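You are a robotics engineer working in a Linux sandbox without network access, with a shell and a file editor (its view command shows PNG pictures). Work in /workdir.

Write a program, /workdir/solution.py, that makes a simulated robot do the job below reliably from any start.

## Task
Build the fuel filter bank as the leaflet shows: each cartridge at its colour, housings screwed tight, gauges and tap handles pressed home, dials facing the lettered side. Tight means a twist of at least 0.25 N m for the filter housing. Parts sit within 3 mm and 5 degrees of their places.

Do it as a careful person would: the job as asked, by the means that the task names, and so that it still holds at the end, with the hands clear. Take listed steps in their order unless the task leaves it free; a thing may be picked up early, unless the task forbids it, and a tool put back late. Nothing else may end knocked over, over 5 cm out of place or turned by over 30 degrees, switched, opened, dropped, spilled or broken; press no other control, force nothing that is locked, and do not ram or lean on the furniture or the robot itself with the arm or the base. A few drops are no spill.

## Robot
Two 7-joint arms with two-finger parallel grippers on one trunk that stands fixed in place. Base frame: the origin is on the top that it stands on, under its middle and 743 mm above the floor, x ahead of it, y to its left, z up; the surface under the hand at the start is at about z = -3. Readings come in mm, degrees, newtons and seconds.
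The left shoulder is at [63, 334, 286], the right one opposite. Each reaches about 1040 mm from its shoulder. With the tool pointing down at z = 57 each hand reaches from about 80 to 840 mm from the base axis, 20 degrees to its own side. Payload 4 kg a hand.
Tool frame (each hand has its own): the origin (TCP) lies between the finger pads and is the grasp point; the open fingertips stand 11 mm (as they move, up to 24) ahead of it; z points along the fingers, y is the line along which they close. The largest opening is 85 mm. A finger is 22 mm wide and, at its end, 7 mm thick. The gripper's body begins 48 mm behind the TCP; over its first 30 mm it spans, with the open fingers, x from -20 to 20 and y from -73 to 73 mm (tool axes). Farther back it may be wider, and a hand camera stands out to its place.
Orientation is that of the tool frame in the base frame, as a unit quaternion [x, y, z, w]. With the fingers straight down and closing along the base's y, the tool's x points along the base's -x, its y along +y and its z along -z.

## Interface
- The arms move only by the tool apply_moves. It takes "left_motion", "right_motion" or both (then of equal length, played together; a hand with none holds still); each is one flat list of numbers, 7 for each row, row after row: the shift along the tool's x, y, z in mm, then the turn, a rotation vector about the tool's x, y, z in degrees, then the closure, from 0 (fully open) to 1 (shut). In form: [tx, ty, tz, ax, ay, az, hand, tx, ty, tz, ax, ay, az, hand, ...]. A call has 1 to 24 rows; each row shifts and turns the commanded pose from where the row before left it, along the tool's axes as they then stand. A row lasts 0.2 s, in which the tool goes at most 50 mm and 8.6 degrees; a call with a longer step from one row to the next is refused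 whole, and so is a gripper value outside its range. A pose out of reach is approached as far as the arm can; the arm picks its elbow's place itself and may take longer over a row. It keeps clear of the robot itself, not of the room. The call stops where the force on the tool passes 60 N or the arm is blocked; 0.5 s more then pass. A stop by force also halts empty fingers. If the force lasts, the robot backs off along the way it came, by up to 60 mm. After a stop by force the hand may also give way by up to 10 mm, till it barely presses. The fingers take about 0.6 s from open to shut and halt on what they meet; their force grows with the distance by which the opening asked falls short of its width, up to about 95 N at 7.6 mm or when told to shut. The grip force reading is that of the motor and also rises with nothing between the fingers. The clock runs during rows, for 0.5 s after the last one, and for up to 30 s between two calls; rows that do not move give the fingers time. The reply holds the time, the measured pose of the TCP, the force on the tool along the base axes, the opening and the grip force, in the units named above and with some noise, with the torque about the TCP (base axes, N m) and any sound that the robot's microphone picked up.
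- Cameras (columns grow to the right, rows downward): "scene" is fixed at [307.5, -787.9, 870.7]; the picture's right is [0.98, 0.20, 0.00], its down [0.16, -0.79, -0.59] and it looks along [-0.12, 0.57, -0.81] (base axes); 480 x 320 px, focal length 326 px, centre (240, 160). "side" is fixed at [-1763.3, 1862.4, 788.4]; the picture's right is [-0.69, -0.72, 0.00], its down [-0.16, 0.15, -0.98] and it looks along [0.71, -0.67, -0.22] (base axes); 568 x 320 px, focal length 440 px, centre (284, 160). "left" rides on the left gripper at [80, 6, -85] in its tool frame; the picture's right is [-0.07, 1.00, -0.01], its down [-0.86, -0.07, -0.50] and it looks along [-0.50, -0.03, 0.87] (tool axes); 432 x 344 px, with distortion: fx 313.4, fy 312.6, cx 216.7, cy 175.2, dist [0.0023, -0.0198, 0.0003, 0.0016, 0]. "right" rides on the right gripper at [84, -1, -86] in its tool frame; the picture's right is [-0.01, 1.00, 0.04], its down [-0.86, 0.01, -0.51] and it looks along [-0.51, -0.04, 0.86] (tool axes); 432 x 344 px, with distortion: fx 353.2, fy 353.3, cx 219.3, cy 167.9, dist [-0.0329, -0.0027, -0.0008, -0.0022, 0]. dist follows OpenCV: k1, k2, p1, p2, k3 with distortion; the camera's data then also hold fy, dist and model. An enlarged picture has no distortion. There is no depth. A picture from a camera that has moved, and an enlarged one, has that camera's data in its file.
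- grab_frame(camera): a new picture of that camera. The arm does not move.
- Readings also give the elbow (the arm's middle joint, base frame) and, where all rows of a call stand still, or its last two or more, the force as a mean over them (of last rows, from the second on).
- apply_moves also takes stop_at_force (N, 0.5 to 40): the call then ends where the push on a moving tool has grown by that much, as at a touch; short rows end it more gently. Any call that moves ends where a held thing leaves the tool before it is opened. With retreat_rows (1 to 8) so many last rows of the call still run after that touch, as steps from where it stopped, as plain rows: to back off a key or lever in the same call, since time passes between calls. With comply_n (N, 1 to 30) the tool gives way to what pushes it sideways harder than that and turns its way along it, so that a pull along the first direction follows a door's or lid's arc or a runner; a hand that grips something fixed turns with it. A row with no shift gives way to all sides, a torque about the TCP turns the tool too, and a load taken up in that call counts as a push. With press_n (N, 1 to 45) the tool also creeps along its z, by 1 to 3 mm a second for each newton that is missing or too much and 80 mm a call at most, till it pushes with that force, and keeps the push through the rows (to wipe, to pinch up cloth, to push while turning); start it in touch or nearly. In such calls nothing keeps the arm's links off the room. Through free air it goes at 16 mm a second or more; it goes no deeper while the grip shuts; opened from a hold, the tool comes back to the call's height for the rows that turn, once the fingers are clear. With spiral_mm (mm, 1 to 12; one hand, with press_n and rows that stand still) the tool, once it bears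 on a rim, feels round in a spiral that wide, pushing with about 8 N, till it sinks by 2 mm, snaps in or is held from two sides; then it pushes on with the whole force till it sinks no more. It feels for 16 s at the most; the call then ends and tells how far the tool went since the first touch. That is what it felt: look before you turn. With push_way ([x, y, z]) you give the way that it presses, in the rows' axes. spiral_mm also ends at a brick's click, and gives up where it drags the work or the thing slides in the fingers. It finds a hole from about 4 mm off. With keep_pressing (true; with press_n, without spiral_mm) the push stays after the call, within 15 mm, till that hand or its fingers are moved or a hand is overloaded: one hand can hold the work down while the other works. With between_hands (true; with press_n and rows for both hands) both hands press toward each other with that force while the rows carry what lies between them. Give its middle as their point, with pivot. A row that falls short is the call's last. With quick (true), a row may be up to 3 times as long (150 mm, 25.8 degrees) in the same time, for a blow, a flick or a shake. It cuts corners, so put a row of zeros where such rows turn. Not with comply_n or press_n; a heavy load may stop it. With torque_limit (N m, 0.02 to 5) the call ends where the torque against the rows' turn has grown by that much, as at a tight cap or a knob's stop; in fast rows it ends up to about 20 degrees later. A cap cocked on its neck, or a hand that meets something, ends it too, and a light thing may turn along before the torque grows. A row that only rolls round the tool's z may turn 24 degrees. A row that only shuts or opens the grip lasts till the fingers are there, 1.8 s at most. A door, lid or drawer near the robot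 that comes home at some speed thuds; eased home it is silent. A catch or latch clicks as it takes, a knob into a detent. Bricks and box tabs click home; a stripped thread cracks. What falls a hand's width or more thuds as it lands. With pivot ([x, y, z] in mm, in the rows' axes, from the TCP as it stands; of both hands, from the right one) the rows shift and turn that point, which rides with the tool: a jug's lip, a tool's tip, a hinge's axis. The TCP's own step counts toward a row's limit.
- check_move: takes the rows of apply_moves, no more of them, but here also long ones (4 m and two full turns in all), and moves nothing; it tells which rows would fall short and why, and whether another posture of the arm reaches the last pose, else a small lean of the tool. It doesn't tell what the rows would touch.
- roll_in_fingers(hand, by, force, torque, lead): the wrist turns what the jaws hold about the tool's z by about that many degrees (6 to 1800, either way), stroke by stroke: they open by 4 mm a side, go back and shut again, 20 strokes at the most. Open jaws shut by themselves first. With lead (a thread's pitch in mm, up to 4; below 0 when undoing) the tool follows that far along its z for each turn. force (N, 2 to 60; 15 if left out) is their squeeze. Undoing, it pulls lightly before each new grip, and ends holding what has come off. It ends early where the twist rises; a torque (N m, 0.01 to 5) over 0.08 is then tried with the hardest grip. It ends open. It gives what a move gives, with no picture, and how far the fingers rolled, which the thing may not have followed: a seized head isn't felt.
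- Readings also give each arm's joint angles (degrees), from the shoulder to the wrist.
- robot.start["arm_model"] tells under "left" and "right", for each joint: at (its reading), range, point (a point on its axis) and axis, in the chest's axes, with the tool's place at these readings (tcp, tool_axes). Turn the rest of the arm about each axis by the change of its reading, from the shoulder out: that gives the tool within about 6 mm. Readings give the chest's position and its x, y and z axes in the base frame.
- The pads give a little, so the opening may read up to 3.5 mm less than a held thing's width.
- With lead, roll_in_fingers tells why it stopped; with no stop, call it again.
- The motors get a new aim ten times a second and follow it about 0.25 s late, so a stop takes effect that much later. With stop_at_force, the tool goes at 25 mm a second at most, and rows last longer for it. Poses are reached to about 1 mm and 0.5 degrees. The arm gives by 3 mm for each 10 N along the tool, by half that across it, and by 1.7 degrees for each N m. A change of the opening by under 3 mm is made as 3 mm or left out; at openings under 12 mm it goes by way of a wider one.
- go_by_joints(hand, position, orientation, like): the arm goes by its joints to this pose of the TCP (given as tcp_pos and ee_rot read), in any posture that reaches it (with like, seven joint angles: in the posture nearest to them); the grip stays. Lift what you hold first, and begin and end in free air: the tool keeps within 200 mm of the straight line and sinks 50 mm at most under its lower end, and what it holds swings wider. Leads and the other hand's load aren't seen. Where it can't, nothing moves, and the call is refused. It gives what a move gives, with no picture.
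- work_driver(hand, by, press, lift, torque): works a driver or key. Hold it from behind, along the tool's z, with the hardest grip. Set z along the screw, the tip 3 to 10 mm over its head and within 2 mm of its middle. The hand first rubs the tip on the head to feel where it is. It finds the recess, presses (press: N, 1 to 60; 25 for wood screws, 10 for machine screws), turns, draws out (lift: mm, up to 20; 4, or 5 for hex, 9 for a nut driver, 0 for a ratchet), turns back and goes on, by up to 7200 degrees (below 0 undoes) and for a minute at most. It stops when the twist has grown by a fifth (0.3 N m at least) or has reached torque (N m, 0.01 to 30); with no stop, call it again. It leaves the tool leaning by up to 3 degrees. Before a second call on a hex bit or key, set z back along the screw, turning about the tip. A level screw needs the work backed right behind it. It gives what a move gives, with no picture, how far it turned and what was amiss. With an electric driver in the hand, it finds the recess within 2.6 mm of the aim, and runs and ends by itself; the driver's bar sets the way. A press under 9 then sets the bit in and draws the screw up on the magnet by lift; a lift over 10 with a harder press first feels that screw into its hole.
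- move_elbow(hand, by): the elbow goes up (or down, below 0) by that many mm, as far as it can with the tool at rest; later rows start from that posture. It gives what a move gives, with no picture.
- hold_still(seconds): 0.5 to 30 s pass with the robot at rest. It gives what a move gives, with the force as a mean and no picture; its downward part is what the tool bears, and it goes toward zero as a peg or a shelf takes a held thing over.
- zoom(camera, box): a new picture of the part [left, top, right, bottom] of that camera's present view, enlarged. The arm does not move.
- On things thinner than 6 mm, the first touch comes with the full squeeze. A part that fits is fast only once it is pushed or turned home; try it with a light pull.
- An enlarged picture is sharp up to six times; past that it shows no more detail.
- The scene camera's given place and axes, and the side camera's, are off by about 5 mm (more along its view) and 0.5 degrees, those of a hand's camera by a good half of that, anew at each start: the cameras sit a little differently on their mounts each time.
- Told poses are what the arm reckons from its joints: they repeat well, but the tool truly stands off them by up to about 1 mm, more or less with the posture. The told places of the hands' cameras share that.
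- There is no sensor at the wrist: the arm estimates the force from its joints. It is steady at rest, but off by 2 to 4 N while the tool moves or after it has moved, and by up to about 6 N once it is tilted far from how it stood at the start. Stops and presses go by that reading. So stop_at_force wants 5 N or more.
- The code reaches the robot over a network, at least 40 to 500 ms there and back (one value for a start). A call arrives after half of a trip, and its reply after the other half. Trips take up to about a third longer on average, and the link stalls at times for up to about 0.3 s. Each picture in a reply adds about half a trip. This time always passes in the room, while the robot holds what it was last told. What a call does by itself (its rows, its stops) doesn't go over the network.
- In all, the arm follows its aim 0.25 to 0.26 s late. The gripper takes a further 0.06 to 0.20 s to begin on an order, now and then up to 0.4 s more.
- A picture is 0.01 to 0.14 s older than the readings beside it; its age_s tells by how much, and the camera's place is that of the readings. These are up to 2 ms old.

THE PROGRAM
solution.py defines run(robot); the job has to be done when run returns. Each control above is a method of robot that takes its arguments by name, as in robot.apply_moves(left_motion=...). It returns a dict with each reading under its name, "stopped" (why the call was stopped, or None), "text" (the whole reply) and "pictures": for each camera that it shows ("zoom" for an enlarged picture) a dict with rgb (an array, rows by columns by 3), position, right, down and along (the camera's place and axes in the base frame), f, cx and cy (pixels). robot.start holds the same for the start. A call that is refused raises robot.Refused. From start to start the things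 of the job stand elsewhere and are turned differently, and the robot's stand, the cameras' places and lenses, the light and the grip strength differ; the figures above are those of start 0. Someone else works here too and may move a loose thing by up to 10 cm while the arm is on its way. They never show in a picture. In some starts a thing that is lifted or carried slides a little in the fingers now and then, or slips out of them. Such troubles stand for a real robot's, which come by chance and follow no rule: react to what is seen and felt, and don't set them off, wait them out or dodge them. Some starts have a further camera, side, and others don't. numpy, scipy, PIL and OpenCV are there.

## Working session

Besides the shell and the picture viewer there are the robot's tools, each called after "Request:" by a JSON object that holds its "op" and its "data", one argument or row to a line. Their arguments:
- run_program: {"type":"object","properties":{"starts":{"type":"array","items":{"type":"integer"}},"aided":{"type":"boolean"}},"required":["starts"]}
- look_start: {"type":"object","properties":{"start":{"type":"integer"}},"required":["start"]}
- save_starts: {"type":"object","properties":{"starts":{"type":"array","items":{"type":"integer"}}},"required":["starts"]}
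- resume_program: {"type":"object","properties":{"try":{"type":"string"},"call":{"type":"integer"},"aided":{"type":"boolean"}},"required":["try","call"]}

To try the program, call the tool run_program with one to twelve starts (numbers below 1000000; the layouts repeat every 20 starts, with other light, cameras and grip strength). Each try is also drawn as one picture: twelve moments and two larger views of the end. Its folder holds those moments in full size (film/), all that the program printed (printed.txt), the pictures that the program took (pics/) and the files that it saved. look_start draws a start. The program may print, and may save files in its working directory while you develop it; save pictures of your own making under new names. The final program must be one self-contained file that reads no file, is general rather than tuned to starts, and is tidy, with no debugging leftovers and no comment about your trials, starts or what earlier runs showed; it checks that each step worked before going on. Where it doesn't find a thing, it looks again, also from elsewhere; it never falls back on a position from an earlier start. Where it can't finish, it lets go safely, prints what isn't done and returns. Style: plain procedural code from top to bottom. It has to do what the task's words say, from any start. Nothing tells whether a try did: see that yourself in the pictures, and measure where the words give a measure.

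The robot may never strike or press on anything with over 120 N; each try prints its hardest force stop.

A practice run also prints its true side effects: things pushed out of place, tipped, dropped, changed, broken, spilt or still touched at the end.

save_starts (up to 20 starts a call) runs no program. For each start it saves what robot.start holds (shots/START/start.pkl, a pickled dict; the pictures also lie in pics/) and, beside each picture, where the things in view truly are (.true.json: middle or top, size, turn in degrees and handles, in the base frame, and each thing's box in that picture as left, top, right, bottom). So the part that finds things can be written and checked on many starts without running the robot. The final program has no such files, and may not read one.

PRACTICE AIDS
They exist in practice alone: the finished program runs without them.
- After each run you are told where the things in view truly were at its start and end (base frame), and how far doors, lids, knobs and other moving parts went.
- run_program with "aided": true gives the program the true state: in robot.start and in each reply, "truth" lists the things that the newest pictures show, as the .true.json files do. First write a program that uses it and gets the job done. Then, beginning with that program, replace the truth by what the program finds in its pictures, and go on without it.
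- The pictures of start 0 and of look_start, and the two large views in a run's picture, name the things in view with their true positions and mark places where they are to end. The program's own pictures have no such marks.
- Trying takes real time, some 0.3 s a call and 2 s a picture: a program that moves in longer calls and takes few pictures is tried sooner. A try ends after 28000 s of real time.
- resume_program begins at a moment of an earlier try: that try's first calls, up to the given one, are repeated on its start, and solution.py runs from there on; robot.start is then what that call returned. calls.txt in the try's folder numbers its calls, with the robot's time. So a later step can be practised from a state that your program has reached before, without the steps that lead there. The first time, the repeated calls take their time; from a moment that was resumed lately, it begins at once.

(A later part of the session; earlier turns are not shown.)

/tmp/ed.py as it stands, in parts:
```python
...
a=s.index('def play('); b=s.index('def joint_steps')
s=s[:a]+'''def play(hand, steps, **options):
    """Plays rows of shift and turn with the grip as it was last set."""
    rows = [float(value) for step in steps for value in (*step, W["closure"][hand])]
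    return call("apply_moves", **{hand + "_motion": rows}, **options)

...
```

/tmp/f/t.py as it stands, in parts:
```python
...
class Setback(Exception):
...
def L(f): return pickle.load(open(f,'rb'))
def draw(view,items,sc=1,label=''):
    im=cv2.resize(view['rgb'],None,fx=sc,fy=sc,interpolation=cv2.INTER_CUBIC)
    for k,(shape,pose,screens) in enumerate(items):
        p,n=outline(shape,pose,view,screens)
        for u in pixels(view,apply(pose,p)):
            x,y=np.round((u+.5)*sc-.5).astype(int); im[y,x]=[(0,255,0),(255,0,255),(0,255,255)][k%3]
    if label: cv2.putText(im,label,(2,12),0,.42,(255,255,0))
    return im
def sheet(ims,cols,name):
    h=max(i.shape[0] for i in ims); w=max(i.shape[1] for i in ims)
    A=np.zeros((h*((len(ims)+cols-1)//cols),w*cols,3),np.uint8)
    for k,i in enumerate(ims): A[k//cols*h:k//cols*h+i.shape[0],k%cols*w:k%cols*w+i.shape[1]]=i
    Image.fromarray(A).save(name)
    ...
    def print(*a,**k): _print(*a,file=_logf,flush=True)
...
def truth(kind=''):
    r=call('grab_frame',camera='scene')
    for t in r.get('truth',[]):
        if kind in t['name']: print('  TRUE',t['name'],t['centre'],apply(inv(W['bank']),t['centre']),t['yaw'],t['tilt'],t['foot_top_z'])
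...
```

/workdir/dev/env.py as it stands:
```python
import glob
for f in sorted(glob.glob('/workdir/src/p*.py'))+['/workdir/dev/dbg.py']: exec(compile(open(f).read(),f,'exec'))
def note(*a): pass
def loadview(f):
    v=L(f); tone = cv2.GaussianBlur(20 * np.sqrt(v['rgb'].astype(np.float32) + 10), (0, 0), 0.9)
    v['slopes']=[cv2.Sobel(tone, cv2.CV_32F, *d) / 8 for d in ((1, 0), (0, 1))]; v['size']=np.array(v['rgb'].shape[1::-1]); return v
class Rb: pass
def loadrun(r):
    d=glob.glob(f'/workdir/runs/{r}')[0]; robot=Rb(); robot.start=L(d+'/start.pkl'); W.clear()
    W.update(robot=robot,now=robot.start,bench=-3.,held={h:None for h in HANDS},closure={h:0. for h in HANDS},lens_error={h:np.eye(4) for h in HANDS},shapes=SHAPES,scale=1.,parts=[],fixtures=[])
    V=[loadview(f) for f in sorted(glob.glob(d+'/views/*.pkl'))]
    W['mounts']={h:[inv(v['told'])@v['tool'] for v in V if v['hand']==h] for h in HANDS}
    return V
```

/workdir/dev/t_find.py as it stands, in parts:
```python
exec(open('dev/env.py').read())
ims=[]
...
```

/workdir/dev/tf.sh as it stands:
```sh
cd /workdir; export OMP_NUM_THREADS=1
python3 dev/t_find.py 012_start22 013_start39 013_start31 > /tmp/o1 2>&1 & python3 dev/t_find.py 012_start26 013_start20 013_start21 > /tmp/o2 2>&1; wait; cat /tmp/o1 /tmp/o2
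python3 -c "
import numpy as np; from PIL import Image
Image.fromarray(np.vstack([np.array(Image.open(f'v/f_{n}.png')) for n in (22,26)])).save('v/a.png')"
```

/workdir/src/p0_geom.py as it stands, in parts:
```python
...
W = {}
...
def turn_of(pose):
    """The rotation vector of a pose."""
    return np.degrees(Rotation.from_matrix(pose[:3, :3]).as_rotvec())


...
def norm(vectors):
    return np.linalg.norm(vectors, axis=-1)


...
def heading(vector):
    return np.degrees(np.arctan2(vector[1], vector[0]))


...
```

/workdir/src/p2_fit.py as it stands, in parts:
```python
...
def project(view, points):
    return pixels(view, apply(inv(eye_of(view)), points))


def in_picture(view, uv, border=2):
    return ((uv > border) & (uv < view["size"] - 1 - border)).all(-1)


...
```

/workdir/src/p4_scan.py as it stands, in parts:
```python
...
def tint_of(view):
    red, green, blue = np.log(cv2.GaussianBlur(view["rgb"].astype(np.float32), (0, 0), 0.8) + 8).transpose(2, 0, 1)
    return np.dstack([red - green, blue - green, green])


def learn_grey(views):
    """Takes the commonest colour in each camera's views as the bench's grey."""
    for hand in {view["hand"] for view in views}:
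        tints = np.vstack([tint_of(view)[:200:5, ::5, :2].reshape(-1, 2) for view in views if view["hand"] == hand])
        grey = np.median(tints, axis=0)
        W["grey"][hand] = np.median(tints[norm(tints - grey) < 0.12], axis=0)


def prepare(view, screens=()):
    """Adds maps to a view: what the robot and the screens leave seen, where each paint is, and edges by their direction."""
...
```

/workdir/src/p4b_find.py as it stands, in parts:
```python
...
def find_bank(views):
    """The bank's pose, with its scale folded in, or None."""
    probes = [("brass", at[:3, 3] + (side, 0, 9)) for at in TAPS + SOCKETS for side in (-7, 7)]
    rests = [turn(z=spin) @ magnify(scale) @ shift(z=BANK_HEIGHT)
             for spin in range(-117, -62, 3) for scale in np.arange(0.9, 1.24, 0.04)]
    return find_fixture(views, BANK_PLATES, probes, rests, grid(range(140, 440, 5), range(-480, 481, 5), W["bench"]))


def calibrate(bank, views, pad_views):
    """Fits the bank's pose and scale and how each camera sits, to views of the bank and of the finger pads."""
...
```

```bash
cd /workdir && cat > /tmp/s.py <<'E'
exec(open('dev/env.py').read())
A=loadrun(sys.argv[1]); V=[v for v in A if v['f']<400]
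ims=[]
for v in V:
    im=v['rgb'].copy(); cv2.putText(im,f"{v['n']} {v['hand']}",(2,12),0,.45,(255,255,0)); ims.append(im)
sheet(ims[:15],5,'v/a.png')
E
python3 /tmp/s.py 013_start20; bash dev/tf.sh; cp v/a.png v/b.png;  python3 /tmp/s.py 013_start20
```

```text
012_start22 1s 20s leaf [609.92 -91.28] 17
   car.91/0/7 car.73/0/7 car.69/0/7 gau.74/89/99 gau.73/90/1 han.85/89/99 han.55/0/99 hou.43/90/7 hou.41/90/6 plu.78/0/1 plu.69/0/1 rin.88/0/0 rin.87/0/0 rin.84/0/1 tub.63/0/1 tub.63/0/1 tub.48/2/99
   rest han.55/179/99 han.55/0/99 rin.52/0/99 han.51/179/99 rin.50/1/11 han.46/0/99 rin.45/0/15 gau.44/89/99 rin.43/0/12 han.42/0/99 tub.42/0/1 han.41/0/99
013_start39 2s 36s leaf [557.41 432.41] 18
   car.94/0/2 car.89/0/2 car.89/0/2 gau.66/90/99 gau.63/90/1 han.79/89/99 han.74/89/99 hou.63/90/2 hou.52/90/1 plu.85/0/2 plu.83/0/1 plu.80/0/2 rin.85/0/1 rin.84/0/1 rin.82/0/1 tub.64/0/1 tub.59/0/1 tub.57/0/1
   rest han.63/179/99 han.60/1/99 han.54/179/99 han.53/0/99 hou.46/90/3 rin.46/0/99 plu.43/0/99 han.43/0/99 han.42/0/99 han.38/0/99 hou.37/92/3 han.36/0/99
013_start31 2s 35s leaf [ 539.28 -388.55] 19
   car.93/0/1 car.92/0/1 car.88/0/1 gau.71/90/0 gau.71/90/53 han.82/89/99 han.65/89/99 hou.66/90/1 hou.50/89/1 hou.48/90/1 plu.81/0/1 plu.77/0/1 plu.75/0/1 rin.84/0/0 rin.83/0/1 rin.81/0/1 tub.57/0/1 tub.54/0/1 tub.53/0/1
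   rest han.64/0/99 gau.55/90/8 han.55/179/99 rin.54/0/99 han.51/0/99 rin.45/0/99 han.43/0/99 han.41/179/99 hou.41/90/4 han.39/0/99 hou.37/90/3 hou.35/89/4
012_start26 1s 14s leaf [637.42 328.17] 18
   car.92/0/1 car.89/0/1 car.81/0/1 gau.62/88/99 gau.62/87/2 han.83/90/99 han.69/90/99 hou.63/89/2 hou.54/92/3 plu.74/1/3 plu.73/1/3 plu.70/0/3 rin.85/0/2 rin.79/1/1 rin.78/2/2 tub.64/0/2 tub.58/0/1 tub.44/1/2
   rest han.66/0/99 han.63/3/99 han.57/179/99 han.53/179/99 han.46/0/99 hou.46/86/8 hou.44/90/1 plu.44/0/88 rin.37/0/99 rin.36/0/99 gau.36/89/99 gau.35/91/24
013_start20 2s 32s leaf [598.04 -48.21] 18
   car.95/0/1 car.91/0/1 car.87/0/1 gau.77/90/99 gau.69/90/1 han.83/90/99 han.70/89/99 hou.56/90/1 hou.43/90/1 plu.87/0/1 plu.77/0/1 plu.76/0/1 rin.83/0/1 rin.83/0/1 rin.83/0/1 tub.63/0/1 tub.62/0/1 tub.60/0/1
   rest han.72/0/99 han.68/179/99 han.61/0/99 han.53/0/99 hou.49/90/3 han.47/0/99 rin.44/0/99 rin.43/0/99 gau.39/89/99 rin.38/0/99 rin.36/0/13 gau.36/89/99
013_start21 2s 36s leaf [ 612.14 -215.8 ] 18
   car.93/0/0 car.93/0/1 car.92/0/1 gau.73/90/72 gau.58/89/6 han.78/89/99 han.59/90/99 hou.55/90/1 hou.49/90/1 plu.85/0/1 plu.83/0/1 plu.77/0/1 rin.87/0/1 rin.86/0/1 rin.86/0/0 tub.57/0/2 tub.54/0/0 tub.45/0/1
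   rest han.75/2/99 han.63/179/99 rin.60/0/99 rin.48/3/99 han.45/175/99 gau.45/89/99 hou.41/90/4 car.41/0/99 han.41/0/99 han.40/0/99 hou.39/90/3 gau.39/90/99
```

View /workdir/v/a.png

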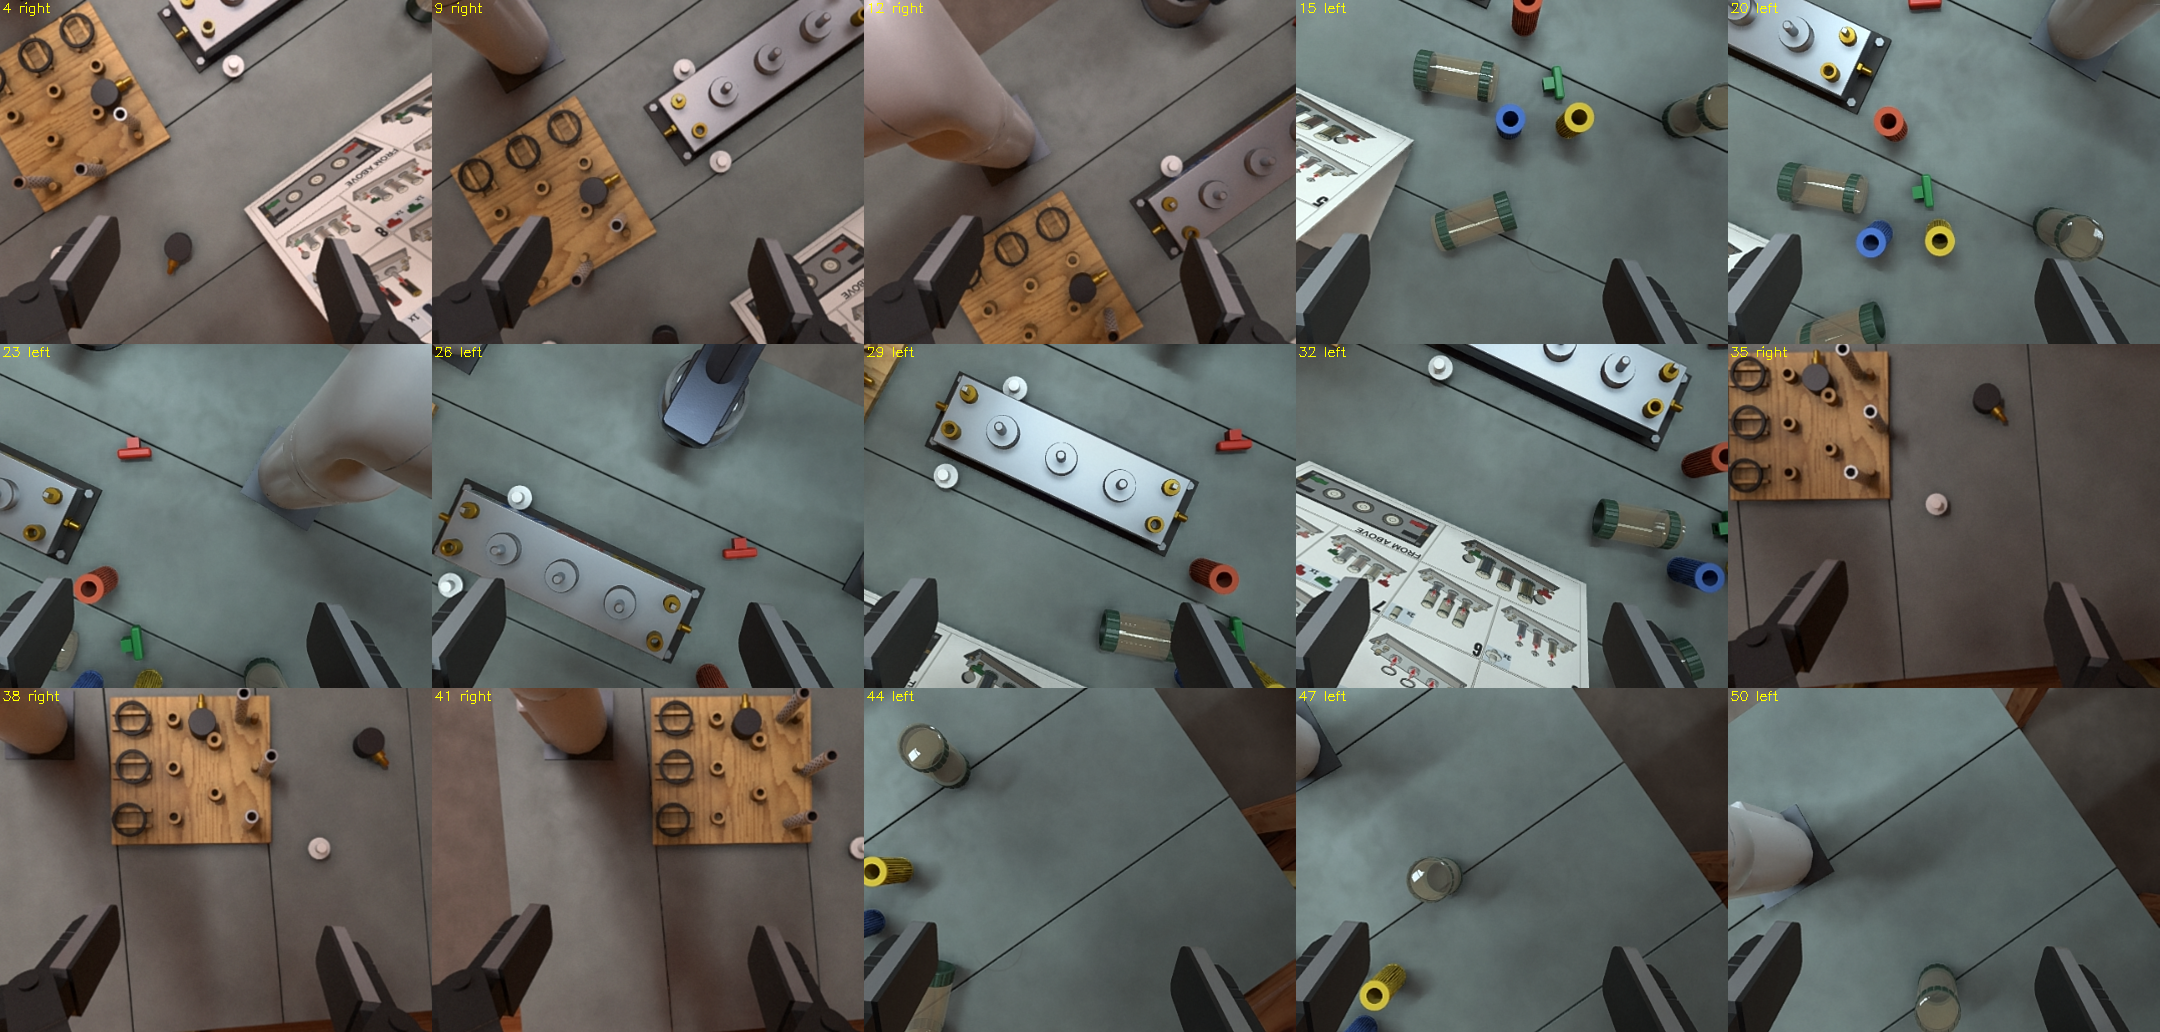

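```bash
cd /workdir && cat > /tmp/s2.py <<'E'
exec(open('dev/env.py').read())
for r in ['012_start22','013_start39','013_start31','012_start26','013_start20','013_start21']:
    A=loadrun(r); V=[v for v in A if v['f']<400]; W['grey']={}; learn_grey(V); W.update(L(f'/tmp/fx_{r}.pkl')); [prepare(v) for v in V]
    print(r,W['bank'][:3,3],heading(W['bank'][:3,0]),W['scale'],{h:np.r_[e[:3,3],turn_of(e)] for h,e in W['lens_error'].items()})
    T={(round(t['centre'][0]/8),round(t['centre'][1]/8)):t for t in L(f'runs/{r}/truth.pkl') if 'housing' in t['name']}.values()
    for t in T:
        c=np.array(t['centre']); up=t['tilt']<20
        if up: c=c+(0,0,45)
        o=[]
        for v in V:
            uv=project(v,c)
            if in_picture(v,uv,6) and v['seen'][int(uv[1]),int(uv[0])]:
                tt=tint_of(v)-np.r_[W['grey'][v['hand']],0]; x,y=uv.astype(int)
                o.append(np.median(tt[y-4:y+5,x-4:x+5,:2].reshape(-1,2),0))
        print('  ',c,t['tilt'],*o[:6])
print(L('dev/banks.pkl').keys() if isinstance(L('dev/banks.pkl'),dict) else '')
print(L('dev/banks.pkl').get('012_start22'))
E
python3 /tmp/s2.py
```

```text
012_start22 [ 293.95 -210.24   30.36] -83.71103946871261 1.140785108826615 {'left': array([ 1.59,  3.45, -2.16, -0.14, -0.09,  0.26]), 'right': array([-3.12,  4.2 ,  2.92, -0.31, -0.23,  0.1 ])}
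   [233. 312.  19.] 90 [ 0.08 -0.16] [ 0.07 -0.1 ] [ 0.17 -0.15]
   [397. 132.  94.] 0 [ 0.13 -0.16] [ 0.14 -0.17] [ 0.09 -0.08]
   [404.  16.  19.] 90 [ 0.04 -0.06] [ 0.13 -0.14] [ 0.14 -0.14]
013_start39 [247.77 356.54  30.24] -86.45992734844552 1.0445970326053948 {'left': array([ 0.43, -2.92, -1.78, -0.12, -0.08,  0.18]), 'right': array([-1.05, -0.36, -3.86,  0.17, -0.19, -0.17])}
   [457. 769.  19.] 90 [ 0.1  -0.22] [ 0.08 -0.18] [ 0.09 -0.18] [ 0.06 -0.13] [ 0.09 -0.18]
   [339. 666.  19.] 90 [ 0.06 -0.14] [ 0.08 -0.19] [ 0.08 -0.17] [ 0.08 -0.17] [ 0.09 -0.17] [ 0.09 -0.19]
   [376. 523.  19.] 90 [ 0.08 -0.19] [ 0.07 -0.14] [ 0.07 -0.14] [ 0.06 -0.13] [ 0.07 -0.16] [ 0.08 -0.16]
013_start31 [ 262.9  -340.73   29.19] -88.88895686313901 1.0569792618038159 {'left': array([ 2.16, -0.51,  1.11,  0.1 ,  0.32,  0.05]), 'right': array([ 0.17,  0.77,  2.02, -0.22, -0.07, -0.08])}
   [435. 118.  19.] 90 [ 0.06 -0.1 ] [ 0.11 -0.18] [ 0.12 -0.18] [ 0.11 -0.18]
   [386.  17.  19.] 90 [ 0.11 -0.17] [ 0.09 -0.17] [ 0.11 -0.19] [ 0.13 -0.17] [ 0.11 -0.17] [ 0.07 -0.14]
   [439. -92.  19.] 90 [ 0.11 -0.16] [ 0.12 -0.16] [ 0.07 -0.1 ] [ 0.11 -0.17] [ 0.08 -0.12]
012_start26 [289.32 305.6   29.1 ] -93.64755004625458 1.053714562259858 {'left': array([ 0.44,  0.31,  0.73, -0.09, -0.1 , -0.32]), 'right': array([-1.11, -0.31,  0.14, -0.01,  0.04,  0.14])}
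   [525. 752.  20.] 90 [ 0.07 -0.2 ]
   [504. 623.  20.] 90 [ 0.08 -0.19]
   [494. 521.  20.] 90 [ 0.07 -0.22]
013_start20 [271.69 -41.43  31.47] -84.86237569698665 1.000121563987655 {'left': array([ 1.86, -0.38, -0.21,  0.17,  0.1 , -0.14]), 'right': array([-0.79,  1.9 , -2.14, -0.22,  0.02, -0.07])}
   [308. 428.  92.] 0 [ 0.15 -0.17] [ 0.14 -0.17] [ 0.1  -0.11] [ 0.14 -0.17]
   [556. 261.  21.] 90 [ 0.16 -0.16] [ 0.18 -0.16] [ 0.22 -0.18]
   [410. 153.  21.] 90 [ 0.17 -0.18] [ 0.11 -0.11] [ 0.11 -0.14] [ 0.13 -0.16] [ 0.11 -0.13] [ 0.09 -0.12]
013_start21 [ 288.69 -116.46   28.77] -95.8232102576164 1.0455603662333353 {'left': array([ 1.85,  2.82,  1.4 , -0.24, -0.28, -0.27]), 'right': array([1.82, 1.42, 6.31, 0.28, 0.11, 0.1 ])}
   [433. 386.  18.] 90 [ 0.07 -0.08] [ 0.11 -0.19] [ 0.07 -0.13] [ 0.1  -0.18]
   [513. 198.  18.] 90 [ 0.1  -0.18] [ 0.11 -0.19] [ 0.13 -0.2 ] [ 0.13 -0.19]
   [440. -44.  18.] 90 [ 0.07 -0.05] [ 0.07 -0.03] [ 0.09 -0.13] [ 0.09 -0.1 ] [ 0.08 -0.06] [ 0.06 -0.08]
dict_keys(['012_start22', '012_start26', '013_start39', '013_start31', '013_start20', '013_start21'])
(array([[   0.11,    0.99,   -0.  ,  293.69],
       [  -0.99,    0.11,    0.  , -208.57],
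       [   0.  ,    0.  ,    1.  ,   30.13],
       [   0.  ,    0.  ,    0.  ,    1.  ]]), np.float64(1.149032526921887), {'left': array([[ 1.  , -0.  ,  0.01,  1.69],
       [ 0.  ,  1.  , -0.  , -0.52],
       [-0.01,  0.  ,  1.  , -1.33],
       [ 0.  ,  0.  ,  0.  ,  1.  ]]), 'right': array([[ 1.  , -0.  , -0.  , -3.36],
       [ 0.  ,  1.  ,  0.01,  4.26],
       [ 0.  , -0.01,  1.  ,  2.87],
       [ 0.  ,  0.  ,  0.  ,  1.  ]])})
```

```bash
cd /workdir && cat > /tmp/s3.py <<'E'
exec(open('dev/env.py').read())
r=sys.argv[1]
A=loadrun(r); V=[v for v in A if v['f']<400]; W['grey']={}; learn_grey(V); [prepare(v) for v in V]
t=time.time(); b=find_bank(V[:9]); print(b[:3,3],heading(b[:3,0]),norm(b[:3,0]),time.time()-t)
_fit=fit
def fit(terms,*a):
    v,s=_fit(terms,*a); print(v,'\n',' '.join(f"{t[1]['hand'][0]}{t[1]['n']}:{x:.2f}" for t,x in zip(terms,s)))
    sheet([draw(t[1],[(t[0],t[2](v),t[3])],1,str(t[1]['n'])) for t in terms if t[1]['hand']=='left'],4,'v/a.png'); return v,s
calibrate(b,V,[v for v in A if v['f']>400 and abs(v['centre'][0]-216)>150])
e=L('dev/banks.pkl')[r][2]; print({h:np.r_[x[:3,3],turn_of(x)] for h,x in e.items()})
E
python3 /tmp/s3.py 012_start22
```

```text
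[ 295.   -230.     29.93] -87.0 0.9800000000000001 5.063355922698975
[ 1.21  1.27  0.67 -0.   -0.    3.22  0.03 -0.01  0.26  0.   -0.03 -0.02  0.02 -2.93 -0.11  0.05 -0.05 -0.3   0.05] 
 r3:0.36 r14:0.53 r19:0.37 r22:0.34 l44:0.19
[-6.36  5.1  -1.2   0.   -0.    3.19  0.06  1.2   3.06 -2.06 -0.35  0.05  0.12 -3.11  4.27  2.93 -0.24 -0.25  0.07] 
 r3:0.44 r14:0.49 r19:0.28 r22:0.39 l44:0.21 r3:0.94 r14:0.93 r19:0.92 r22:0.93 l44:0.53
[-20.19  -0.02   0.44  -0.    -0.01   3.29   0.16   1.59   3.45  -2.16  -0.14  -0.09   0.26  -3.12   4.2    2.92  -0.31  -0.23   0.1 ] 
 r3:0.83 r14:0.86 r19:0.75 r22:0.80 l44:0.33 r4:0.89 r5:0.95 r23:0.88 r24:0.91 l28:0.58 l29:0.47 l45:0.53 l46:0.48
{'left': array([ 1.69, -0.52, -1.33,  0.12,  0.3 ,  0.06]), 'right': array([-3.36,  4.26,  2.87, -0.29, -0.12,  0.08])}
```

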